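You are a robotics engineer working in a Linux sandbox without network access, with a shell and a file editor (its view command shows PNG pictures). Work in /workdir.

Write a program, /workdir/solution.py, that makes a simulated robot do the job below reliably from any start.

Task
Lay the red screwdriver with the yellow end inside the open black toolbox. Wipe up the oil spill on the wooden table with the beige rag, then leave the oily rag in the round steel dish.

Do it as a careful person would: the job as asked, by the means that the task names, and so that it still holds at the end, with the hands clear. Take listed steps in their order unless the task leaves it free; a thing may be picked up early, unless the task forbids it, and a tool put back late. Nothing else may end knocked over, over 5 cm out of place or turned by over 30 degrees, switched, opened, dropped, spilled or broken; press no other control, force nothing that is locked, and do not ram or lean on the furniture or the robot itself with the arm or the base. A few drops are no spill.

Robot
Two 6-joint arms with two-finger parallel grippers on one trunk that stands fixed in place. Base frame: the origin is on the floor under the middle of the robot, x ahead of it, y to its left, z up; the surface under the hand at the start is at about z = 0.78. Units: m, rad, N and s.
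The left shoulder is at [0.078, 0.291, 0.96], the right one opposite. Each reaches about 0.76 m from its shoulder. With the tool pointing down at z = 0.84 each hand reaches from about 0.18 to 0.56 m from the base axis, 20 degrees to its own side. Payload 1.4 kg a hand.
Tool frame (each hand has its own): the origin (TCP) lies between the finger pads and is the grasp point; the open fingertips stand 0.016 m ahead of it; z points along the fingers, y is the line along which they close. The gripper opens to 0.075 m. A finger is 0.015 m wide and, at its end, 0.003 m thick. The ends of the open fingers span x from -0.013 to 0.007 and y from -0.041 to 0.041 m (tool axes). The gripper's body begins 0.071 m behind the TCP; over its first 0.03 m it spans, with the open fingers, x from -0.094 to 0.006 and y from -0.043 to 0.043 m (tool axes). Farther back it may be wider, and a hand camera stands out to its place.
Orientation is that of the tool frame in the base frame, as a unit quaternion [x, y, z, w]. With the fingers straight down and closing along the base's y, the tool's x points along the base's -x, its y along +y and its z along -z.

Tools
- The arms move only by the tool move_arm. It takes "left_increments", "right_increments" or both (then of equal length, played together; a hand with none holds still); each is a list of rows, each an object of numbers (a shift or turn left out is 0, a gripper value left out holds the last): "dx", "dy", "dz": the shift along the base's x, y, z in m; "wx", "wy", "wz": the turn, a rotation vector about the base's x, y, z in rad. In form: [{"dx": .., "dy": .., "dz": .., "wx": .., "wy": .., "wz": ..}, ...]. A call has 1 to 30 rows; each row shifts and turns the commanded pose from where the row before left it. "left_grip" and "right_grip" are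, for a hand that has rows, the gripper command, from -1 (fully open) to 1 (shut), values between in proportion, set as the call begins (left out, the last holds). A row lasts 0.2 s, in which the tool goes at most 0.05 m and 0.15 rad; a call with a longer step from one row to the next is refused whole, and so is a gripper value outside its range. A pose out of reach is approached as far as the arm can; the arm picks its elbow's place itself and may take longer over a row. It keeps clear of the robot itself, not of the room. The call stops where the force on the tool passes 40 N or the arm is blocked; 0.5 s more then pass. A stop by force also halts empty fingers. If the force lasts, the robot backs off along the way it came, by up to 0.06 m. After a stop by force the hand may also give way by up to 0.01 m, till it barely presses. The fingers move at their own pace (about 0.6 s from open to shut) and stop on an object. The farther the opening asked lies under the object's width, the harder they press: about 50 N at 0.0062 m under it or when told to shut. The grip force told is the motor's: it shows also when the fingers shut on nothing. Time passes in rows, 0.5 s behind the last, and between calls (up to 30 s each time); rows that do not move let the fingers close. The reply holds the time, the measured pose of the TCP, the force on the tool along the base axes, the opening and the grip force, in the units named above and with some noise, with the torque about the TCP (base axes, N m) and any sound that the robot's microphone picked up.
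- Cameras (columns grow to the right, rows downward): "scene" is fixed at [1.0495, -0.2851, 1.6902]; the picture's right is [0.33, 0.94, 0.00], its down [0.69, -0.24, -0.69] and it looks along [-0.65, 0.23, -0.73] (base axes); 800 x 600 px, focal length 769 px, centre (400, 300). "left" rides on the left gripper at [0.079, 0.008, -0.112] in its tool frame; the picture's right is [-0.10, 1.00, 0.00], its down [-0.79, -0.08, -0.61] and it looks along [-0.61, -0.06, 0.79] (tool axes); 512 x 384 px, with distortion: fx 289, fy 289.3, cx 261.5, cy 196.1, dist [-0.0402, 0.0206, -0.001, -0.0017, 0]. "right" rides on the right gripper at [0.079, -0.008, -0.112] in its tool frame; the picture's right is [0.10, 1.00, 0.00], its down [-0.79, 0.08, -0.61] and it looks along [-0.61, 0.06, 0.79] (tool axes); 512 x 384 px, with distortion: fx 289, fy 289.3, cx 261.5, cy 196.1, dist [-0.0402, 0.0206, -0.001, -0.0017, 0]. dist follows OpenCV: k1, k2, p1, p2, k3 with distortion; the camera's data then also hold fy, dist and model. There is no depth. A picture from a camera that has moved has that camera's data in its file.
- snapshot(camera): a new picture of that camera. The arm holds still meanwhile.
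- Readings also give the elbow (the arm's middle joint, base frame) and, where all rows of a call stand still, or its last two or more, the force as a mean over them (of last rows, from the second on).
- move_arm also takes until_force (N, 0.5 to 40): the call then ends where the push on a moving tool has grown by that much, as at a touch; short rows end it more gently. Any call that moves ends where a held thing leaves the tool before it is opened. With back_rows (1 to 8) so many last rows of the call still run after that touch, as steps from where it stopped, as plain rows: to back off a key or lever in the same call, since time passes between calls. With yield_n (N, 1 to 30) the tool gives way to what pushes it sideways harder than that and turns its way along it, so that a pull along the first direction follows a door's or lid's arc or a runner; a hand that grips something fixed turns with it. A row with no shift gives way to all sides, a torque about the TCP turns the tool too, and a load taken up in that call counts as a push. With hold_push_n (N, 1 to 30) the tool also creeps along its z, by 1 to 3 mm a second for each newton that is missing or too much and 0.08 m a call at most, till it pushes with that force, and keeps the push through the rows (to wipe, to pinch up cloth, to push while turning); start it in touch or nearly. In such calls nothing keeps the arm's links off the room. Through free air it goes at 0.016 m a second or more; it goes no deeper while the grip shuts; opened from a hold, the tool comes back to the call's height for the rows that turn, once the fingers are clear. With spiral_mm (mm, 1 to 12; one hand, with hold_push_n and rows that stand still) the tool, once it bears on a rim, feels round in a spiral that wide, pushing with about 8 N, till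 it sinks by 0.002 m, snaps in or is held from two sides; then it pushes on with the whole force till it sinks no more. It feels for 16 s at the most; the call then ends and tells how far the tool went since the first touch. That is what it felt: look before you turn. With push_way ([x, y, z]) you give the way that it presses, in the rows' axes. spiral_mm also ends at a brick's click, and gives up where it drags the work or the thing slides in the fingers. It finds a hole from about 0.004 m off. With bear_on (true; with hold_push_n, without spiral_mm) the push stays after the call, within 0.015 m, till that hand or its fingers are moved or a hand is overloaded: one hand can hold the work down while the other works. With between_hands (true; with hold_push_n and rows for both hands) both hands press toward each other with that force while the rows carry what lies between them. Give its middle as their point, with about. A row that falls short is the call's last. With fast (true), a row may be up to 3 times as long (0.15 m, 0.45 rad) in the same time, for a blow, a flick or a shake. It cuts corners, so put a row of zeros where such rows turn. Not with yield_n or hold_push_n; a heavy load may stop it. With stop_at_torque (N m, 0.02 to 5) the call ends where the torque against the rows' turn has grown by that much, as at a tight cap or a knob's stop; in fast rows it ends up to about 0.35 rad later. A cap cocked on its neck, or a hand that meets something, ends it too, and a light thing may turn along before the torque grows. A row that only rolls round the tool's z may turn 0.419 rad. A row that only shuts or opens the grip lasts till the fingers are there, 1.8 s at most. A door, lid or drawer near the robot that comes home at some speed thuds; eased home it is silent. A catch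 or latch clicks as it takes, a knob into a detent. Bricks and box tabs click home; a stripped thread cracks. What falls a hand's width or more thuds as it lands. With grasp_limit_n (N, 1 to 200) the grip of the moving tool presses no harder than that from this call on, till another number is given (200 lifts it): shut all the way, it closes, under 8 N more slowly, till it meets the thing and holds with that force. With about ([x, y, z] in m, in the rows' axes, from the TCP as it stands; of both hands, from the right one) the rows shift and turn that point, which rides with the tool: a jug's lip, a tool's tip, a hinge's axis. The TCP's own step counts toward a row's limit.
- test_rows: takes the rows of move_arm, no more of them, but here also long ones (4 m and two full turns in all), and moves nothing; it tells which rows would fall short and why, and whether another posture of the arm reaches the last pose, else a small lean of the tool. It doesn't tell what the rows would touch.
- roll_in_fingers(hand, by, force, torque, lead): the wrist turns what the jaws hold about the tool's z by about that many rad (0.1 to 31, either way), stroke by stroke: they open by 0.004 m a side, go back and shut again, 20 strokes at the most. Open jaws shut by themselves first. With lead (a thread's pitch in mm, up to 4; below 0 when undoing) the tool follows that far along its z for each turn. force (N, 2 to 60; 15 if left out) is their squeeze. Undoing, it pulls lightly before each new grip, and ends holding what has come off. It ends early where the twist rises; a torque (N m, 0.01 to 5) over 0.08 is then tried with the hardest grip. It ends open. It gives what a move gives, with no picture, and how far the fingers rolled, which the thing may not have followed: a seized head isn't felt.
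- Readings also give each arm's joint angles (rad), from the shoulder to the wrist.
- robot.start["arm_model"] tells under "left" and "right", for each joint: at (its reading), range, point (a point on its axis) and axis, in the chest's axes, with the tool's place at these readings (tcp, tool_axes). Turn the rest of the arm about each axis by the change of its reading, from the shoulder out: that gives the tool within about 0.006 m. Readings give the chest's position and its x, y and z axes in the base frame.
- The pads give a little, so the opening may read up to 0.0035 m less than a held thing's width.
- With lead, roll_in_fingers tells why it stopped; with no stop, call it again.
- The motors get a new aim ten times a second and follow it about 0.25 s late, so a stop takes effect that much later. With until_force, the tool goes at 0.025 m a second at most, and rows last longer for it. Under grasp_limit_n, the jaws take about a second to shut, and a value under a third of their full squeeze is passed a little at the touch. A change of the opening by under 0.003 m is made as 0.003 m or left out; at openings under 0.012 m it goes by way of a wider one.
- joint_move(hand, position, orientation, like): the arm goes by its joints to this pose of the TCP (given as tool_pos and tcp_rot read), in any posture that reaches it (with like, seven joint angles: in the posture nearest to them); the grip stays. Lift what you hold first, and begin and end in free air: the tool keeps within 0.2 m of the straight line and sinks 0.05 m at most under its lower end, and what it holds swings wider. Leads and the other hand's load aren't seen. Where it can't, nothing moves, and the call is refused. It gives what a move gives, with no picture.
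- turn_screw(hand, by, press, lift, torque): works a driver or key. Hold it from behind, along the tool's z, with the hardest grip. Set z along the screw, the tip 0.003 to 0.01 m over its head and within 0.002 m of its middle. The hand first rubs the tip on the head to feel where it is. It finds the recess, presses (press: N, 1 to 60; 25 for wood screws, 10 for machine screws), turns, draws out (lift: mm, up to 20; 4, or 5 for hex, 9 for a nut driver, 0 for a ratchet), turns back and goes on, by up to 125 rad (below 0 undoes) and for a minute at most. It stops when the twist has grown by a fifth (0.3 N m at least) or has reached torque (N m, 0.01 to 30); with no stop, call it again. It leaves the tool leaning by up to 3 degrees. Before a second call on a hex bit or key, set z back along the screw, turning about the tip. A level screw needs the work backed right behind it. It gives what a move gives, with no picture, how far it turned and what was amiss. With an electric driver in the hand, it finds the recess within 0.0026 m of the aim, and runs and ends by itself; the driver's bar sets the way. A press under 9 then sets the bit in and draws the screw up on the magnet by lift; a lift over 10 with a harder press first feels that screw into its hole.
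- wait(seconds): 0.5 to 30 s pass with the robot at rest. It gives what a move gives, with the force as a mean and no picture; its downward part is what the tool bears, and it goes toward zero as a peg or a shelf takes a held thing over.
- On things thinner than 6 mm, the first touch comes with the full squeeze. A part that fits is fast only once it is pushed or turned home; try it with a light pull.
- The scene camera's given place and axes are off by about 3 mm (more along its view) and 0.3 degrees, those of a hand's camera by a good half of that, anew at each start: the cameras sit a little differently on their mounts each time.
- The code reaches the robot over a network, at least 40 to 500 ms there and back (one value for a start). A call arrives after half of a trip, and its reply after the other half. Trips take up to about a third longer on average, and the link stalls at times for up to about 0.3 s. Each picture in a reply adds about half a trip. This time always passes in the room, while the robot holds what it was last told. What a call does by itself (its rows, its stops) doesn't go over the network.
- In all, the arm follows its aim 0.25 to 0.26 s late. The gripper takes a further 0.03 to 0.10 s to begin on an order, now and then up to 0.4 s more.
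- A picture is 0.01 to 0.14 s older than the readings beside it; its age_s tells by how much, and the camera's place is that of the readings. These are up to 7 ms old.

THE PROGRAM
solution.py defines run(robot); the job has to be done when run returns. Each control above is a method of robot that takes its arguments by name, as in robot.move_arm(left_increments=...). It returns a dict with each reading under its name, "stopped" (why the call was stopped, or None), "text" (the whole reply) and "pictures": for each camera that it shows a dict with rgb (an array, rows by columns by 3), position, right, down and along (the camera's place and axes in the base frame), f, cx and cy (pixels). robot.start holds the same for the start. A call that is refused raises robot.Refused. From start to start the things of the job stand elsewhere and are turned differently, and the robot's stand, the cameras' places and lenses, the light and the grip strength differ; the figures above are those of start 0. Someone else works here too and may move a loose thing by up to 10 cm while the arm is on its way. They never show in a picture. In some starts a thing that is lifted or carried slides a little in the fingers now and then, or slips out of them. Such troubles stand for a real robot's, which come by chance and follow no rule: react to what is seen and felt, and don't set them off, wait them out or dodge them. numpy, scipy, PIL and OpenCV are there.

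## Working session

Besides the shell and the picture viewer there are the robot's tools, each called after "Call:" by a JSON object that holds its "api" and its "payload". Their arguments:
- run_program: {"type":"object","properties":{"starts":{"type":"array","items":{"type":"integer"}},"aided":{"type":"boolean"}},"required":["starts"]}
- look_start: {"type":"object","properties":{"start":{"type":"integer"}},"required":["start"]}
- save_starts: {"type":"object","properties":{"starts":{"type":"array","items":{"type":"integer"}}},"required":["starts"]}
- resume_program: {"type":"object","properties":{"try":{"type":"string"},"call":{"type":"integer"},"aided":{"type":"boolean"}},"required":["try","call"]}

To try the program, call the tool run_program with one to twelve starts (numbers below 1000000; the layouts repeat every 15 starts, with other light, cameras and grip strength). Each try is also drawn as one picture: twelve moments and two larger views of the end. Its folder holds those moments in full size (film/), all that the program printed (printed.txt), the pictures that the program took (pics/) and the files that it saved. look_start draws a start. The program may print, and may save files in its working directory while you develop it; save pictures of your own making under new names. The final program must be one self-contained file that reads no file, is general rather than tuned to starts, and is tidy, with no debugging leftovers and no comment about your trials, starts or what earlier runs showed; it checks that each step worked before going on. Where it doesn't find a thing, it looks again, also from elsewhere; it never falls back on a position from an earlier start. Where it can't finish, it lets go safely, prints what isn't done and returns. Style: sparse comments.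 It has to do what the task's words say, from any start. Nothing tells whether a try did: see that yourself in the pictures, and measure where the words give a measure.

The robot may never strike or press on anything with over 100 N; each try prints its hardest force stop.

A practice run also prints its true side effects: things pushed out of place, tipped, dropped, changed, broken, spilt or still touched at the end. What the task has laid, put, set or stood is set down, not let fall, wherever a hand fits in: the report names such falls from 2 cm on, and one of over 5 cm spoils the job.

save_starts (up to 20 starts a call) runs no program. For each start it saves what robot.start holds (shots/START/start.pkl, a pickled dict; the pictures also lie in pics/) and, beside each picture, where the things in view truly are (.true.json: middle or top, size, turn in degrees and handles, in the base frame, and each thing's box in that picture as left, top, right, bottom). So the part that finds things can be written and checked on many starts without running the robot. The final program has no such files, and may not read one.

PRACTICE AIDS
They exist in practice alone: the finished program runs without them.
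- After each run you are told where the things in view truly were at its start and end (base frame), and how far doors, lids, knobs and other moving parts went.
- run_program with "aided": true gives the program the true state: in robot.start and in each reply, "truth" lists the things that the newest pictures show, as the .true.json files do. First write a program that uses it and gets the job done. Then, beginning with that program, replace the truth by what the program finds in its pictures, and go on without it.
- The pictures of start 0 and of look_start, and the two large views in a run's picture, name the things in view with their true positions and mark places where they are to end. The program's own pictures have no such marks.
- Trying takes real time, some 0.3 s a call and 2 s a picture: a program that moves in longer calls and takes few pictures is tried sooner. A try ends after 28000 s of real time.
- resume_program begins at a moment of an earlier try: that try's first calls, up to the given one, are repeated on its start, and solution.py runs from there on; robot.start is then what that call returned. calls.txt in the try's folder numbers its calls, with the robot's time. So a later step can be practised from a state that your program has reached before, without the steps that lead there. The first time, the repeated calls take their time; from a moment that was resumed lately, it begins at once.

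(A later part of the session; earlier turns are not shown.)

```bash
cd /workdir && ls && ls runs | tail -5 && cat build.sh && cat sub.py && cat fin.py && wc solution.py
```

```text
__pycache__
a.py
build.sh
c1.py
c2.py
dishv.py
e1.py
e2.py
e3.py
e4.py
endv.py
fake.py
fin.py
final_v1.py
final_v2.py
kin0.py
lib0.py
lib1.py
mont.py
o1.py
o2.py
pics
runs
rv.py
shots
show.py
solution.py
src
src_bak21
src_v1
start0
sub.py
t1.out
t1.py
t10.py
t2.py
t3.py
t4.py
t40.py
t41.py
t42.py
t43.py
t5.py
t6.py
t7.py
t8.py
t9.py
tab.py
v
z1.py
z2.py
z3.py
z4.py
z5.py
z6.py
z7.py
029_start411
029_start424
029_start448
029_start455
029_start467
#!/bin/bash
# build.sh [extra files]: concatenates src/p1..p4 (+ extras) into solution.py
cd /workdir; cat src/p1.py src/p2.py src/p3.py src/p4.py $(for x in "$@"; do echo src/$x.py; done) > solution.py; python3 -m py_compile solution.py
def sub(f,a,b):
    f='src/'+f+'.py' if '/' not in f and '.' not in f else f
    s=open(f).read(); assert s.count(a)==1,(f,a,s.count(a)); open(f,'w').write(s.replace(a,b))
# fin.py RUNDIRS: per run: oil before (scene), oil place after (hand), dish after (hand)
from rv import *
import re
ims=[]
for d in sys.argv[1:]:
    s=int(re.search(r'start(\d+)',d).group(1));T=true_of(s)
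    def top(f,c,z,r=.11,n=250):
        p=load(f[:-4]);v=View.__new__(View);v.rgb=np.asarray(p['rgb']);v.place=np.array(p['position']);v.axes=np.array([p[k] for k in('right','down','along')]).T
        v.focal=np.array([p['f'],p.get('fy',p['f'])]);v.middle=np.array([p['cx'],p['cy']]);v.dist=np.array(p.get('dist',np.zeros(5)))
        g=lattice(c-r,c+r,2*r/n)[:n,:n];return np.ascontiguousarray(np.stack([v.sample(gam(v.rgb)[...,i],g,z) for i in range(3)],-1).astype('uint8'))
    L=sorted(glob.glob(d+'/pics/*_left.png'));S=sorted(glob.glob(d+'/pics/*_scene.png'))
    a=[top(S[1],T['oil'],TABLE),top(L[-2],T['oil'],TABLE),top(L[-1],T['dish'],DISH_TOP,.14)]
    for x,t in zip(a,('before','after','dish')): cv2.putText(x,f'{s} {t}',(3,14),0,.5,(255,255,0),1)
    ims+=a
grid(ims,6,'a')
 1151  5945 51911 solution.py
```

View /workdir/v/a.png

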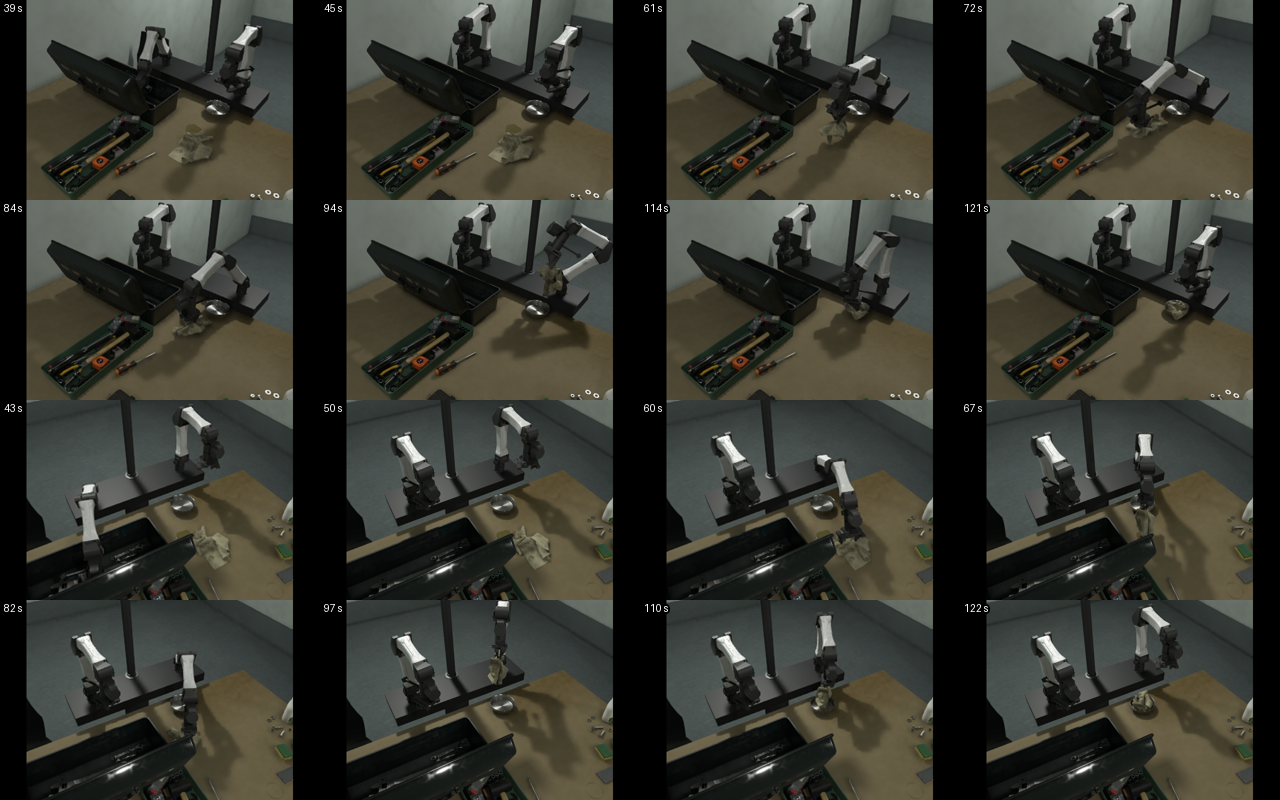

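```bash
cd /workdir && cat src/p1.py src/p2.py
```

```text
"""Lay the red screwdriver in the toolbox, wipe up the oil, leave the rag in the dish."""
from collections import namedtuple
from itertools import chain, product

import cv2
import numpy as np
from scipy import ndimage
from scipy.spatial import ConvexHull
from scipy.spatial.transform import Rotation

TABLE = 0.78
TRAVEL = 1.0
CARRY = 0.975
HOVER = 0.065
PRESS = 0.005
TOUCH = 26
TIP = 0.016
FULL_OPEN = 0.075
STAND_FRONT = 0.16

BOX_RIM = np.array([0.14, 0.335])
BOX_FOOT = np.array([0.12, 0.317])
BOX_TOP = TABLE + 0.15
BOX_FLOOR = TABLE + 0.004
DISH_RADIUS = 0.073
DISH_TOP = TABLE + 0.042
DISH_FLOOR = TABLE + 0.014
DRIVER_AXIS = TABLE + 0.012
DRIVER_SPAN = np.linspace(-0.04, 0.11, 6)
DRIVER_WIDTH = 0.027
RAG_LEVEL = TABLE + 0.018
RAG_MIDDLE = np.array([-0.006, 0.0, -0.002])
RAG_FLARE = np.array([-0.014, 0.0, 0.0])

SIDE = {"left": 1, "right": -1}
ROW_KEYS = ("dx", "dy", "dz", "wx", "wy", "wz")
UP = np.array([0.0, 0.0, 1.0])
DOWN = np.diag([-1.0, 1.0, -1.0])
NO_LOAD = np.zeros((0, 3))
STILL = np.zeros((1, 3))
UPPER_ARM, FOREARM, FOREARM_KINK = 0.264, 0.2522, 0.2402
JOINT_RANGE = np.array([[-2.5, 2.5], [-1.53, 2.05], [0.45, 3.05],
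                        [-1.535, 1.535], [0.04, 3.1], [-2.059, 2.059]])

Box = namedtuple("Box", "centre yaw")
Dish = namedtuple("Dish", "centre")
Driver = namedtuple("Driver", "centre axis")
Patch = namedtuple("Patch", "centre points area whole")


# Geometry. A pose is (x, y, z, lean about x, lean about y, yaw) of a downward tool.

def norm(v):
    return np.linalg.norm(v, axis=-1)


def unit(v):
    return v / norm(v)[..., None]


def heading(angle):
    return np.stack([np.cos(angle), np.sin(angle)], -1)


def plane_turn(angle):
    return np.array([heading(angle), heading(angle + np.pi / 2)]).T


def at_height(xy, z):
    xy = np.asarray(xy, float)[..., :2]
    return np.concatenate([xy, np.full(xy.shape[:-1] + (1,), z)], -1)


def turn(vectors):
    vectors = np.asarray(vectors, float)
    return Rotation.from_rotvec(vectors.reshape(-1, 3)).as_matrix().reshape(vectors.shape + (3,))


def axes_of(pose):
    return turn(pose[..., 3:] * [1, 1, 0]) @ turn(pose[..., 3:] * UP) @ DOWN


def pose_of(place, axes):
    back = -axes[..., 2]
    lean = np.cross(UP, back) / np.sinc(np.arccos(np.clip(back[..., 2:], -1, 1)) / np.pi)
    rest = turn(-lean) @ axes @ DOWN
    yaw = np.arctan2(rest[..., 1, :1], rest[..., 0, :1])
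    return np.concatenate([np.broadcast_to(place, lean.shape), lean[..., :2], yaw], -1)


def upright(xy, z, yaw):
    return np.array([xy[0], xy[1], z, 0.0, 0.0, yaw])


def shifted(pose, shift):
    shift = np.asarray(shift, float)
    return pose + np.concatenate([shift, np.zeros_like(shift)], -1)


def shoulder(hand):
    return np.array([0.06, 0.3 * SIDE[hand], 0.96])


def bearing(hand, place):
    away = np.asarray(place)[..., :2] - shoulder(hand)[:2]
    return np.arctan2(away[..., 1], away[..., 0])


def posture(hand, pose):
    """Room to the joint limits (rad), and the places of shoulder, elbow and wrist parts."""
    x, y, z = np.moveaxis(axes_of(pose), -1, 0)
    wrist = pose[..., :3] - 0.1663 * z - 0.044 * x
    swing = bearing(hand, wrist)
    out = at_height(heading(swing), 0)
    across = np.cross(UP, out)
    pitch = np.arctan2(-z[..., 2], (z * out).sum(-1))
    link = np.cos(pitch)[..., None] * out - np.sin(pitch)[..., None] * UP
    motor = np.cross(link, across)
    root = shoulder(hand) + 0.02 * out
    knuckle = wrist - 0.074 * link
    far, high = ((knuckle - root) * out).sum(-1), (knuckle - root)[..., 2]
    fold = (far ** 2 + high ** 2 - UPPER_ARM ** 2 - FOREARM ** 2) / (2 * UPPER_ARM * FOREARM)
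    bend = np.arccos(np.clip(fold, -1, 1))
    lift = np.arctan2(far, high) - np.arctan2(np.sin(bend), UPPER_ARM / FOREARM + np.cos(bend))
    joints = np.stack([swing, lift, bend + FOREARM_KINK,
                       pitch - lift - bend - FOREARM_KINK + np.pi / 2,
                       np.arccos((z * across).sum(-1)),
                       np.arctan2((y * motor).sum(-1), -(x * motor).sum(-1))], -1)
    room = np.minimum(joints - JOINT_RANGE[:, 0], JOINT_RANGE[:, 1] - joints).min(-1)
    elbow = root + UPPER_ARM * (np.sin(lift)[..., None] * out + np.cos(lift)[..., None] * UP)
    return room, (root, elbow, knuckle, wrist, wrist + 0.07 * motor)


def reachable(hand, pose):
    return (posture(hand, pose)[0] > 0.06) & (np.abs(pose[..., 5] - bearing(hand, pose)) < 2.6)


def leaned(hand, pose):
    """The pose, with the fingers leaned outward just as far as reaching it takes."""
    step = np.zeros_like(pose)
    step[..., 3:5] = heading(bearing(hand, pose) - np.pi / 2)
    amounts = np.arange(0, 1.1, 0.02)
    room = posture(hand, pose[..., None, :] + amounts[:, None] * step[..., None, :])[0]
    return pose + amounts[np.minimum(room, 0.061).argmax(-1)][..., None] * step


def finger_outline(width, side):
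    levels = [(TIP, 0.007, -0.013, 0.004), (-0.022, 0.007, -0.04, 0.013),
              (-0.058, 0.008, -0.094, 0.025), (-0.072, 0.008, -0.094, 0.025)]
    return np.array([[x, side * (width / 2 + y), z] for z, front, back, thick in levels
                     for x in (front, (front + back) / 2, back) for y in (0, thick)])


PALM = np.array(list(product((0.006, -0.044, -0.094), (-0.043, 0.043), (-0.066, -0.1))))
HAND_CAMERA = np.array([0.086, 0.0, -0.121])


def to_base(pose, points):
    return pose[..., None, :3] + points @ np.swapaxes(axes_of(pose), -1, -2)


def grounded(pose, width, level):
    """The pose slid along the fingers till their lowest corner presses lightly on the level."""
    tips = np.vstack([finger_outline(width, side)[:6] for side in (-1, 1)])
    height = to_base(pose, tips)[..., 2].min(-1, keepdims=True) - level
    along = axes_of(pose)[..., 2]
    return shifted(pose, -along * height / along[..., 2:] - PRESS * UP)


def to_block(points, low, high):
    gap = np.maximum(np.subtract(low, points), np.subtract(points, high))
    return norm(np.maximum(gap, 0)) + np.minimum(gap.max(-1), 0)


def to_ring(points, xy, inner, outer, top):
    section = np.stack([norm(points[..., :2] - xy[:2]), points[..., 2]], -1)
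    return to_block(section, (inner, 0), (outer, top))


def in_box(box, points):
    return (np.asarray(points)[..., :2] - box.centre) @ plane_turn(box.yaw)


def from_box(box, points):
    return box.centre + np.asarray(points) @ plane_turn(box.yaw).T


def to_box(box, points):
    """Distance to the toolbox's walls, latches and open lid."""
    local = np.concatenate([in_box(box, points), points[..., 2:]], -1)
    local[..., 1] = np.abs(local[..., 1])
    depth = BOX_TOP - local[..., 2]
    inner = BOX_RIM - 0.011 - 0.1 * np.maximum(depth, 0)[..., None]
    inside = (inner - np.abs(local[..., :2])).min(-1)
    walls = np.where(inside > 0, np.hypot(inside, np.minimum(depth, 0)),
                     to_block(local, (-BOX_RIM[0], -1, 0), (*BOX_RIM, BOX_TOP)))
    latch = to_block(local, (-0.158, 0.165, BOX_TOP - 0.085), (-0.135, 0.245, BOX_TOP - 0.025))
    lid = to_block(local, (BOX_RIM[0], -1, 0), (0.36, BOX_RIM[1], BOX_TOP + 0.27))
    return np.minimum(walls, np.minimum(latch, lid))


def clearance(hand, pose, width, load, box, dish):
    """Least distance from hand, load and forearm to the robot's stand, the box and the dish."""
    fingers = np.vstack([finger_outline(width, side)[1::2] for side in (-1, 1)] + [PALM])
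    stalk = np.linspace([-0.044, 0, -0.11], HAND_CAMERA, 5)
    _, (_, elbow, knuckle, wrist, motor) = posture(hand, pose)
    links = np.stack([wrist, motor, knuckle, (2 * knuckle + elbow) / 3], -2)
    points = np.concatenate([to_base(pose, np.vstack([fingers, load, stalk])), links], -2)
    radii = np.r_[np.zeros(len(fingers)), np.full(len(load), 0.008),
                  0.03, 0.01, 0.01, 0.01, 0.024, 0.033, 0.04, 0.04, 0.03]
    gaps = [to_block(points, (-0.1, -0.44, 0), (STAND_FRONT, 0.44, 0.85)),
            to_ring(points, shoulder(hand), -1, 0.05, 1.0)]
    if box is not None:
        gaps.append(to_box(box, points))
    if dish is not None:
        gaps.append(to_ring(points, dish.centre, 0.06, DISH_RADIUS, DISH_TOP))
    camera_height = points[..., -5, 2] - radii[-5] - TABLE
    return np.minimum((np.min(gaps, 0) - radii).min(-1), camera_height)


# Vision. Colours are log ratios, taken relative to the wood in the same picture.

def blur(image, sigma):
    return cv2.GaussianBlur(image.astype(np.float32), (0, 0), sigma)


def ramp(value, zero, one):
    return np.clip((value - zero) / (one - zero), 0, 1)


def morph(mask, operation, size):
    disc = cv2.getStructuringElement(cv2.MORPH_ELLIPSE, (size, size))
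    return cv2.morphologyEx(mask.astype(np.uint8), operation, disc) > 0


def blobs(mask, least):
    labels, count = ndimage.label(mask)
    sizes = np.bincount(labels.ravel())
    return [labels == i for i in range(1, count + 1) if sizes[i] >= least]


def lattice(low, high, cell):
    spans = [np.arange(a, b + cell / 2, cell) for a, b in zip(low, high)]
    return np.stack(np.meshgrid(*spans, indexing="ij"), -1)


def correlate(image, kernel):
    return cv2.filter2D(image.astype(np.float32), -1, kernel.astype(np.float32),
                        borderType=cv2.BORDER_CONSTANT)


class View:
    """One picture with its camera, its colour maps and the pixels that the robot leaves free."""

    def __init__(self, name, picture, hands, wood_colours):
        self.name = name
        self.rgb = np.asarray(picture["rgb"])
        self.place = np.array(picture["position"], float)
        self.axes = np.array([picture[key] for key in ("right", "down", "along")], float).T
        self.focal = np.array([picture["f"], picture.get("fy", picture["f"])], float)
        self.middle = np.array([picture["cx"], picture["cy"]], float)
        self.dist = np.array(picture.get("dist", np.zeros(5)), float)
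        self.free = ~self.robot_mask(hands)
        red, green, blue = np.moveaxis(np.log(blur(self.rgb, 1.5) + 2), -1, 0)
        maps = np.stack([red - green, green - blue, green])
        wood_colours.append(self.wood_colour(maps))
        self.red, self.yellow, self.light = maps - np.median(wood_colours, 0)[:, None, None]

    def wood_colour(self, maps):
        """The reddest of the brownish colours that cover much of the table."""
        ground = lattice((0.17, -0.5), (0.85, 0.45), 0.005)
        colours = np.stack([self.sample(layer, ground, TABLE) for layer in maps])
        red, yellow, light = colours
        brown = self.sees(ground, TABLE) & (yellow > 0.17) & (yellow < 0.55) & (light > 3.7)
        counts, bins = np.histogram(red[brown], 64, (-0.06, 0.26))
        counts = ndimage.gaussian_filter1d(counts.astype(float), 1.5)
        peaks = (counts == ndimage.maximum_filter1d(counts, 11)) & (counts > 0.25 * counts.max())
        if not peaks.any():
            return np.array([0.09, 0.3, 4.4])
        return np.median(colours[:, brown & (np.abs(red - bins[1:][peaks][-1]) < 0.02)], 1)

    def project(self, points):
        local = (points - self.place) @ self.axes
        flat = local[..., :2] / np.maximum(local[..., 2:], 0.01)
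        square = np.minimum((flat ** 2).sum(-1, keepdims=True), 2)
        pixels = flat * (1 + self.dist[0] * square + self.dist[1] * square ** 2)
        return pixels * self.focal + self.middle, local[..., 2] > 0.01

    def on_plane(self, mask, z):
        flat = (np.argwhere(mask)[:, ::-1] - self.middle) / self.focal
        flat = cv2.undistortPoints(flat[:, None], np.eye(3), self.dist)[:, 0]
        rays = at_height(flat, 1) @ self.axes.T
        return self.place[:2] + rays[:, :2] * (z - self.place[2]) / np.minimum(rays[:, 2:], -0.01)

    def sample(self, image, xy, z):
        pixels, ahead = self.project(at_height(xy, z))
        pixels = np.clip(pixels, -9, 9999).astype(np.float32)
        return ahead * cv2.remap(image.astype(np.float32), pixels, None, cv2.INTER_LINEAR)

    def sees(self, xy, z):
        return self.sample(self.free, xy, z) > 0.99

    def hull(self, points):
        mask = np.zeros(self.rgb.shape[:2], np.uint8)
        pixels, ahead = self.project(points)
        if ahead.sum() > 2:
            cv2.fillConvexPoly(mask, cv2.convexHull(pixels[ahead].astype(np.int32)), 1)
        return mask > 0

    def robot_mask(self, hands):
        mask = np.zeros(self.rgb.shape[:2], bool)
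        ball = 0.045 * unit(np.array([p for p in product((-1, 0, 1), repeat=3) if any(p)], float))
        for hand, (pose, width, load) in hands.items():
            parts = [finger_outline(width, -1), finger_outline(width, 1), PALM + [0.002, 0, 0.003]]
            mask |= self.hull(to_base(pose, (load[:, None] + 0.35 * ball).reshape(-1, 3)))
            if hand == self.name:
                for part in parts:
                    mask |= self.hull(to_base(pose, part))
                continue
            for part in (np.vstack(parts), np.vstack([PALM, HAND_CAMERA + ball / 2])):
                mask |= self.hull(to_base(pose, part))
            root, elbow, knuckle, wrist, motor = posture(hand, pose)[1]
            palm = to_base(pose, PALM).mean(0)
            for ends in ((root, elbow), (elbow, knuckle), (knuckle, wrist, motor, palm)):
                mask |= self.hull(np.vstack([end + ball for end in ends]))
        return morph(mask, cv2.MORPH_DILATE, 7 if self.name == "scene" else 15)

    def box_mask(self, box):
        corners = np.array(list(product((-1, 1), repeat=2)))
        rim, foot = (from_box(box, corners * (half + 0.015)) for half in (BOX_RIM, BOX_FOOT))
        rim, foot = at_height(rim, BOX_TOP), at_height(foot, TABLE)
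        lid = rim[2:] + at_height(0.12 * heading(box.yaw), 0.27)
        mask = np.zeros(self.rgb.shape[:2], bool)
        for solid in (np.vstack([rim, foot]), np.vstack([rim[2:], lid, lid - 0.42 * UP])):
            mask |= self.hull(np.vstack([np.linspace(a, b, 20) for a in solid for b in solid]))
        return mask

    def wood(self):
        return (ramp(self.red, -0.055, -0.025) * ramp(self.yellow, -0.19, -0.09)
                * ramp(self.light, -1.3, -0.7))

    def steel(self):
        return ramp(self.yellow, -0.1, -0.17) * ramp(self.light, -1.6, -1.1)

    def cloth(self):
        red = blur(self.red, 1.5)
        return ((red < -0.032) & (red > -0.13) & (self.yellow > -0.15) & (self.light > -1.5)
                & (self.yellow < 0.05 - 0.12 * self.light) & (red < 0.4 * self.yellow - 0.012)
                & self.free)


def find_box(views, before=None):
    """Fit the outlines of the box's rim and foot to where the wood ends."""
    cell = 0.004
    ground = lattice((0.1, -1.1), (1.1, 0.5), cell)
    evidence = {BOX_TOP: 0, TABLE: 0}
    for view, z in product(views, evidence):
        spread, weight = (1.2, 1.0) if view.name == "scene" else (4.0, 1.5)
        seen = morph(view.sees(ground, z), cv2.MORPH_ERODE, 5)
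        if view.name != "scene":
            seen &= norm(ground - view.place[:2]) < 0.5
        wood = view.sample(view.wood(), ground, z)
        edges = [blur(slope * seen, spread) for slope in np.gradient(wood)]
        bare = morph((wood > 0.8) & seen, cv2.MORPH_ERODE, 2 * int(1.7 * spread) + 1)
        evidence[z] = evidence[z] + weight * np.stack(edges + [bare])
    window = lattice((-0.3, -0.4), (0.3, 0.4), cell)
    best, found = 4.0, None
    for yaw in np.radians(np.arange(-24, 25)):
        local = window @ plane_turn(yaw)
        score = -15 * abs(yaw)
        if before is not None:
            score = -40 * abs(yaw - before.yaw) - 60 * norm(ground - before.centre)
        for z, half in ((BOX_TOP, BOX_RIM), (TABLE, BOX_FOOT)):
            beyond = np.abs(local) - half
            sides = ramp(np.abs(beyond), cell, 0) * (beyond[..., ::-1] < -0.015) * np.sign(local)
            sides[..., 0] = np.minimum(sides[..., 0], 0)
            normals = sides @ plane_turn(yaw).T
            kernels = [normals[..., 0], normals[..., 1], -0.03 * (z > TABLE) * (beyond < 0).all(-1)]
            score = score + sum(map(correlate, evidence[z], kernels))
        if score.max() > best:
            best, found = score.max(), Box(ground.reshape(-1, 2)[score.argmax()], yaw)
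    return found


def wood_end(view, strip, z):
    """The middle of the strip's row at which the wood ends; of the whole strip if it does not."""
    seen = view.sees(strip, z)
    wood = view.sample(view.wood(), strip, z)
    drop = ((wood[:-6] - wood[6:]) * (seen[:-6] & seen[6:])).sum(1)
    drop = ndimage.gaussian_filter1d(drop, 2)
    return strip[drop.argmax() + 3].mean(0) if drop.max() > 15 else strip.mean((0, 1))


def refit_near_rim(view, box, place):
    """Shift the box to where a hand above it sees the rim next to the robot."""
    strip = lattice((-0.035, -0.07), (0.035, 0.07), 0.001) + [-BOX_RIM[0], in_box(box, place)[1]]
    rim = in_box(box, wood_end(view, from_box(box, strip), BOX_TOP))
    return Box(from_box(box, [rim[0] + BOX_RIM[0], 0]), box.yaw)


def box_clutter(views, box, places):
    """From 0 where the box's floor shows bare at the places to 1 where tools lie."""
    floor = lattice(-BOX_FOOT, BOX_FOOT, 0.004)
    ground = from_box(box, floor)
    total, weight = 0.07, 0.1
    for view in views:
        eye = in_box(box, view.place)
        at_rim = floor + (eye - floor) * (BOX_TOP - TABLE) / (view.place[2] - TABLE)
        seen = view.sees(ground, DRIVER_AXIS) & (np.abs(at_rim) < BOX_RIM - 0.02).all(-1)
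        grey = np.log(blur(view.rgb.max(-1), 1.2) + 15)
        slope = np.hypot(*np.gradient(blur(view.sample(grey, ground, DRIVER_AXIS), 0.7)))
        total, weight = total + seen * ramp(slope, 0.03, 0.1), weight + seen
    inner = (np.abs(floor) < BOX_FOOT - 0.025).all(-1)
    cells = np.moveaxis(in_box(box, places) + BOX_FOOT, -1, 0) / 0.004
    return ndimage.map_coordinates(blur(np.where(inner, total / weight, 0.2), 2.5), cells, cval=1)


def find_driver(view):
    """The grip point on the handle and the way to the tip; no axis if the yellow end is hidden."""
    glow = view.red + view.light
    red = morph((view.red > 0.4) & (view.yellow < 0.35) & (glow > -1.35), cv2.MORPH_CLOSE, 5)
    yellow = (view.yellow > 0.5) & (view.red > -0.08) & (view.red < 0.4) & (glow > -1.35)
    near_yellow = morph(morph(yellow, cv2.MORPH_OPEN, 3), cv2.MORPH_DILATE, 11)
    best, found = 0, None
    for blob in blobs(red, 25):
        points = view.on_plane(blob, DRIVER_AXIS)
        centre = points.mean(0)
        width, length = sorted(cv2.minAreaRect(points.astype(np.float32))[1])
        mirrored = np.percentile(glow[blob], 85) < -0.75
        if mirrored or norm(centre - shoulder("right")[:2]) > 0.66 or width > 0.06 or length > 0.19:
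            continue
        score, driver = width * length, Driver(centre, None)
        seam = morph(blob, cv2.MORPH_DILATE, 11) & near_yellow
        if seam.sum() > 20 and length > 0.035 and width > 0.012:
            joint = view.on_plane(seam, DRIVER_AXIS).mean(0)
            away = points - joint
            axis = unit((away * norm(away)[:, None] ** 2).sum(0))
            score, driver = score + 1, Driver(joint + 0.011 * axis, axis)
        if score > best:
            best, found = score, driver
    return found


def find_dish(view, near=None):
    """The middle of a ring of steel with no bare wood inside it."""
    cell = 0.002
    ground = lattice((0.1, -0.3), (0.85, 0.7), cell)
    steel = view.sample(view.steel() * view.free, ground, DISH_TOP)
    wood = view.sample(view.wood() * view.free, ground, DISH_TOP)
    seen = morph(view.sees(ground, DISH_TOP), cv2.MORPH_ERODE, 5)
    window = lattice((-0.09, -0.09), (0.09, 0.09), cell) + 1e-9
    radius = norm(window)
    ring = ramp(np.abs(radius - DISH_RADIUS), 0.009, 0.002) * cell / (2 * np.pi * DISH_RADIUS)
    score = -sum(correlate(slope * seen, ring * unit(window)[..., i])
                 for i, slope in enumerate(np.gradient(steel)))
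    inside = radius < DISH_RADIUS - 0.008
    score = blur(score - 2 * correlate(wood, inside / inside.sum()), 1)
    score *= ground[..., 0] > STAND_FRONT + 0.02
    if near is not None:
        score *= norm(ground - near) < 0.14
    return Dish(ground.reshape(-1, 2)[score.argmax()]) if score.max() > 0.4 else None


def table_patches(view, mask, box, z, least):
    """The parts of a pixel mask that lie on the open table, largest first."""
    cell = 0.002
    ground = lattice((0.12, -0.25), (0.98, 0.62), cell)
    free = view.free & ~view.box_mask(box)
    seen = view.sample(free, ground, z) > 0.99
    edge = morph(~seen, cv2.MORPH_DILATE, 5)
    patches = [Patch(ground[blob].mean(0), ground[blob], blob.sum() * cell ** 2,
                     (blob & edge).sum() < 0.5 * np.sqrt(blob.sum()))
               for blob in blobs((view.sample(mask, ground, z) > 0.5) & seen, least / cell ** 2)]
    near = [patch for patch in patches if norm(patch.centre - shoulder("left")[:2]) < 0.82]
    return sorted(near, key=lambda patch: -patch.area)


def rag_mask(view):
    size = 5 if view.name == "scene" else 9
    mask = morph(morph(view.cloth(), cv2.MORPH_OPEN, size), cv2.MORPH_CLOSE, 2 * size + 1)
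    return ndimage.binary_fill_holes(mask)


def find_rag(view, box):
    """The rag, with its centre drawn toward the folds, where most of the cloth is."""
    patches = table_patches(view, rag_mask(view), box, RAG_LEVEL, 0.004)
    if not patches:
        return None
    rag = patches[0]
    folds = view.sample(np.hypot(*np.gradient(view.light)), rag.points[None], RAG_LEVEL)[0] + 1e-4
    return rag._replace(centre=folds @ rag.points / folds.sum())


def overhang(view, box, dish):
    """The share of rag and dish that no rim could hold, and more if the rag meets the stand."""
    strip = [STAND_FRONT + 0.015, dish.centre[1]] - lattice((-0.035, -0.15), (0.035, 0.15), 0.001)
    edge = wood_end(view, strip, DISH_TOP)[0]
    cloth = rag_mask(view)
    at_stand = abs(strip[..., 0] - min(edge, STAND_FRONT + 0.013)) < 0.003
    unmirrored = view.sample(cloth & (view.yellow > -0.065), strip, DISH_TOP)
    extra = 0.2 * (unmirrored[at_stand].sum() > 15)
    filled = morph(cloth | (view.steel() > 0.5), cv2.MORPH_CLOSE, 9)
    for patch in table_patches(view, filled, box, DISH_TOP, 0.008):
        points = patch.points[patch.points[:, 0] > edge + 0.004][::3]
        if (norm(points - dish.centre) < 0.02).any():
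            centres = lattice(dish.centre - 0.024, dish.centre + 0.024, 0.004).reshape(-1, 1, 2)
            return extra + (norm(points - centres) > DISH_RADIUS + 0.006).mean(1).min()
    return 1.0


def bare_table(view, box):
    return view.free & ~view.box_mask(box) & ~morph(rag_mask(view), cv2.MORPH_DILATE, 5)


def oil_tint(view, surround):
    """How much yellower each pixel is than wood would be in that place and shade."""
    rows, columns = np.indices(surround.shape) / 400
    shade = np.clip(view.light, -1.5, 0.5)
    terms = np.stack([np.ones_like(rows), rows, columns, rows ** 2, columns ** 2,
                      rows * columns, np.exp(-shade)], -1)
    tint = view.yellow - 1.5 * blur(view.red, 1.5)
    known, values = terms[surround][::5], tint[surround][::5]
    keep = values < np.percentile(values, 80)
    for _ in range(5):
        fit = np.linalg.lstsq(known[keep], values[keep], rcond=None)[0]
        keep = np.abs(values - known @ fit) < 0.05
    return tint - terms @ fit


def find_oil(view, box, near=None, least=0.001):
    """Patches of oil, glints included, anywhere in reach or around a given place."""
    plain = bare_table(view, box) & (view.light > -1.3) & (view.red < 0.07)
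    centre, radius = (shoulder("left")[:2] + [0.42, -0.1], 0.3) if near is None else (near, 0.14)
    around = norm(view.on_plane(np.ones_like(plain), TABLE) - centre).reshape(plain.shape) < radius
    surround = plain & around & (view.wood() > 0.3)
    if surround.sum() < 1000:
        return []
    tint = oil_tint(view, surround)
    oily = plain & around & (tint > 0.085) & (tint < 0.5) & (view.red > -0.07)
    oily = morph(oily, cv2.MORPH_OPEN, 3 if view.name == "scene" else 5)
    glints = morph(view.light > 0.55, cv2.MORPH_DILATE, 7) & morph(oily, cv2.MORPH_CLOSE, 31)
    oily = ndimage.binary_fill_holes(oily | glints)
    return table_patches(view, oily, box, TABLE, least)
```

```bash
cd /workdir && cat src/p3.py
```

```text
# Motion. The joints are soft, so a touch is made by aiming a little beyond the surface.

class Trouble(Exception):
    """A step went wrong and may be tried again."""


class Stopped(Trouble):
    """An arm halted short of its goal."""


def spaced(path, stride):
    """The path, cut into steps that one row can take."""
    steps = np.diff(path, axis=0)
    effort = np.maximum(norm(steps[:, :3]) / stride, norm(steps[:, 3:]) / 0.115) + 1e-9
    rows = np.r_[0, np.cumsum(effort)]
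    marks = np.linspace(0, rows[-1], int(rows[-1]) + 2)
    return np.stack([np.interp(marks, rows, column) for column in path.T], -1)


def crowding(gap):
    return np.where(gap > -0.003, 10 * ramp(gap, 0.035, -0.003) ** 2, np.inf)


def aimed(hand, targets, focus, swerves):
    """Poses, with their costs, that bring a point of the tool frame onto one of the targets."""
    index, lean, swerve = np.array(list(product(range(len(targets)), np.arange(-0.3, 0.8, 0.04),
                                                swerves))).T
    targets = np.asarray(targets)[index.astype(int)]
    out = bearing(hand, targets)
    poses = np.column_stack([targets, lean[:, None] * heading(out - np.pi / 2), out + swerve])
    return shifted(poses, -axes_of(poses) @ focus), 3 * np.abs(lean) + np.abs(swerve)


def astride(centres, alongs, pitches):
    """Poses, with their costs, whose fingers close across a level rod at one of the centres."""
    centre, along, pitch, roll = map(np.array, zip(*product(centres, alongs, pitches,
                                                            np.linspace(-0.42, 0.42, 13))))
    along = at_height(along, 0)
    across = np.cross(along, UP)
    plumb = np.stack([along, across, np.broadcast_to(-UP, along.shape)], -1)
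    axes = turn(roll[:, None] * along) @ turn(pitch[:, None] * across) @ plumb
    return pose_of(at_height(centre, DRIVER_AXIS), axes), 5 * pitch ** 2 + 25 * roll ** 2


class Hand:
    def __init__(self, rig, name):
        self.rig, self.name = rig, name
        self.aim = self.pose
        self.load = NO_LOAD
        self.chosen = self.taken_at = None
        self.least = 0
        self.shunned = []

    @property
    def pose(self):
        state = self.rig.state
        axes = Rotation.from_quat(state[f"{self.name}_tcp_rot"]).as_matrix()
        return pose_of(np.array(state[f"{self.name}_tool_pos"]), axes)

    @property
    def width(self):
        return self.rig.state[f"{self.name}_grip_width"]

    @property
    def holding(self):
        return self.taken_at is not None

    def gap(self, poses, width, load):
        return clearance(self.name, poses, width, load, self.rig.box, self.rig.dish)

    def play(self, path, width=None, **order):
        axes = axes_of(path)
        turns = Rotation.from_matrix(axes[1:] @ np.swapaxes(axes[:-1], 1, 2)).as_rotvec()
        steps = np.hstack([np.diff(path[:, :3], axis=0), turns]).tolist()
        order[f"{self.name}_increments"] = [dict(zip(ROW_KEYS, step)) for step in steps]
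        if width is not None:
            order[f"{self.name}_grip"] = float(np.clip(1 - 2 * width / FULL_OPEN, -1, 1))
        reply = self.rig.state = self.rig.robot.move_arm(**order)
        stop = reply["stopped"] or ("out of reach" in reply["text"] and "out of reach")
        self.aim = self.pose if stop else path[-1]
        if self.holding and self.width < self.least:
            self.load, self.taken_at, self.chosen = NO_LOAD, None, None
            raise Trouble(f"the {self.name} hand lost its hold")
        if stop:
            raise Stopped(f"the {self.name} arm stopped: {stop}")

    def follow(self, poses, stride=0.035, **order):
        path = spaced(np.vstack([self.aim, poses]), stride)
        for first in range(0, len(path) - 1, 30):
            self.play(path[first:first + 31], **order)

    def touch_down(self, pose, slack):
        """Lower the hand gently; a touch counts as arrival if it comes near enough to the pose."""
        try:
            self.follow(pose, 0.005, until_force=TOUCH)
        except Stopped:
            pass
        if self.pose[2] > pose[2] + slack:
            raise Trouble(f"something is in the way under the {self.name} hand")

    def grip(self, width):
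        self.play(np.tile(self.aim, (5, 1)), width)

    def above(self, pose, height=HOVER):
        """The pose raised by the height, along the fingers for the first part of the way."""
        along = axes_of(pose)[..., 2]
        aside = (along / along[..., 2:] - UP) * min(height, HOVER)
        return leaned(self.name, shifted(pose, height * UP + aside))

    def choose(self, poses, cost, width, load=NO_LOAD, sweep=STILL):
        """The cheapest pose that the arm can come down to and sweep about from with room."""
        cost = cost + 0.4 * np.abs(poses[:, 5] - self.aim[5])
        for pose in self.shunned:
            cost += 3 * ramp(norm((poses - pose) * [10, 10, 10, 1, 1, 1]), 0.4, 0)
        fit = reachable(self.name, shifted(poses[:, None], sweep)).all(1)
        poses, cost = poses[fit], cost[fit]
        if fit.any():
            cost = cost + crowding(self.gap(shifted(poses[:, None], sweep), width, load).min(1))
            best = np.argsort(cost)[:150]
            poses, above = poses[best], self.above(poses[best])
            way_down = np.linspace(above, poses, 3, endpoint=False)
            cost = cost[best] + crowding(self.gap(way_down, width, load).min(0))
            cost[~reachable(self.name, above)] += 20
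        if not np.isfinite(cost).any():
            raise Trouble(f"the {self.name} hand has no room there")
        self.chosen = poses[cost.argmin()]
        return self.chosen

    def eased(self, corners, width):
        """The way through the corners, bent away from what stands near, and the room it lacks."""
        nominal = spaced(np.array(corners), 0.012)
        count = np.arange(len(nominal))
        taper = ramp(np.minimum(count, count[::-1]), 0, 3)[:, None]
        first, last = self.gap(nominal[[0, -1]], width, self.load)
        wanted = np.minimum(0.035, np.minimum(first + 0.003 * count, last + 0.003 * count[::-1]))
        probes = 0.006 * np.vstack([np.eye(3), -np.eye(3)])
        shift = np.zeros((len(nominal), 3))
        for _ in range(20):
            path = leaned(self.name, shifted(nominal, shift))
            lack = np.maximum(wanted - self.gap(path, width, self.load), 0)
            if lack.max() < 0.003:
                break
            gaps = self.gap(shifted(path[:, None], probes), width, self.load)
            push = lack[:, None] * (gaps[:, :3] - gaps[:, 3:]) / 0.012
            shift = np.clip(shift + taper * ndimage.gaussian_filter1d(push, 1.5, 0), -0.06, 0.06)
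        return path, lack.max()

    def travel(self, goal, width=None):
        """Rise off the table and go to the goal, directly or else over everything."""
        if self.aim[2] < TABLE + HOVER:
            self.follow(self.above(self.aim), 0.02)
        goal = leaned(self.name, goal)
        widest = max(self.width, width or 0)
        ways = [self.eased([self.aim, goal], widest)]
        for height in (TRAVEL - 0.02, TRAVEL + 0.03):
            if ways[-1][1] > 0.005:
                tops = [shifted(end, (height - end[2]) * UP) for end in (self.aim, goal)]
                ways.append(self.eased([self.aim, *tops, goal], widest))
        path, lack = min(ways, key=lambda way: way[1])
        if lack > 0.025:
            raise Trouble(f"the {self.name} hand has no free way")
        self.follow(path, width=width)
        if norm(self.pose[:3] - goal[:3]) > 0.015:
            self.aim = self.pose
            self.follow(goal)

    def hop(self, goal):
        self.travel(self.above(self.aim, max(goal[2] - self.aim[2], 0)))
        self.travel(goal)

    def slide_clear(self, low, high):
        """Shift the hand, between these bounds, to where it and its load have room."""
        shifts = lattice(low, high, 0.015).reshape(-1, 3)
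        poses = leaned(self.name, shifted(self.aim, shifts[:, None] * [[0.7, 0.7, 0.4], [1] * 3]))
        room = np.minimum(self.gap(poses, self.width, self.load), 0.025).sum(1)
        self.follow(poses[(room - 0.1 * norm(shifts[:, :2])).argmax()], 0.03)

    def unfold(self):
        if self.gap(self.aim, self.width, NO_LOAD) < 0.005:
            self.slide_clear((0, -0.045, 0), (0.06, 0.045, 0.03))

    def viewpoint(self, place, distance):
        """A pose from which the hand's camera has a free line of sight to the place."""
        sight = HAND_CAMERA + np.linspace(0.1, 1, 10)[:, None] * distance * [-0.39, 0, 0.92]
        poses, cost = aimed(self.name, [at_height(place, RAG_LEVEL)], sight[-1],
                            np.linspace(-1.8, 1.8, 13))
        cost += 2.5 * ramp(to_base(poses, HAND_CAMERA[None])[:, 0, 0] - STAND_FRONT, -0.02, -0.1)
        return self.choose(poses, cost, FULL_OPEN, sight[:-2])

    def take(self, pose, least, most):
        """Shut the fingers and check that something of the right thickness is between them."""
        self.grip(0)
        if not least < self.width < most:
            self.release()
            raise Trouble(f"the {self.name} hand missed its hold")
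        self.taken_at, self.least = pose, 0.6 * least

    def release(self):
        self.load, self.taken_at = NO_LOAD, None
        self.grip(max(self.width + 0.014, 0.04))


class Rig:
    """The robot, its latest readings and the things that its arms keep clear of."""

    def __init__(self, robot):
        self.robot, self.state = robot, robot.start
        self.box = self.dish = None
        self.wood_colours = {camera: [] for camera in ("scene", *SIDE)}
        self.left, self.right = Hand(self, "left"), Hand(self, "right")

    def view(self, camera, reply):
        hands = {hand.name: (hand.pose, hand.width, hand.load) for hand in (self.left, self.right)}
        return View(camera, reply["pictures"][camera], hands, self.wood_colours[camera])

    def look(self, camera):
        return self.view(camera, self.robot.snapshot(camera=camera))
```

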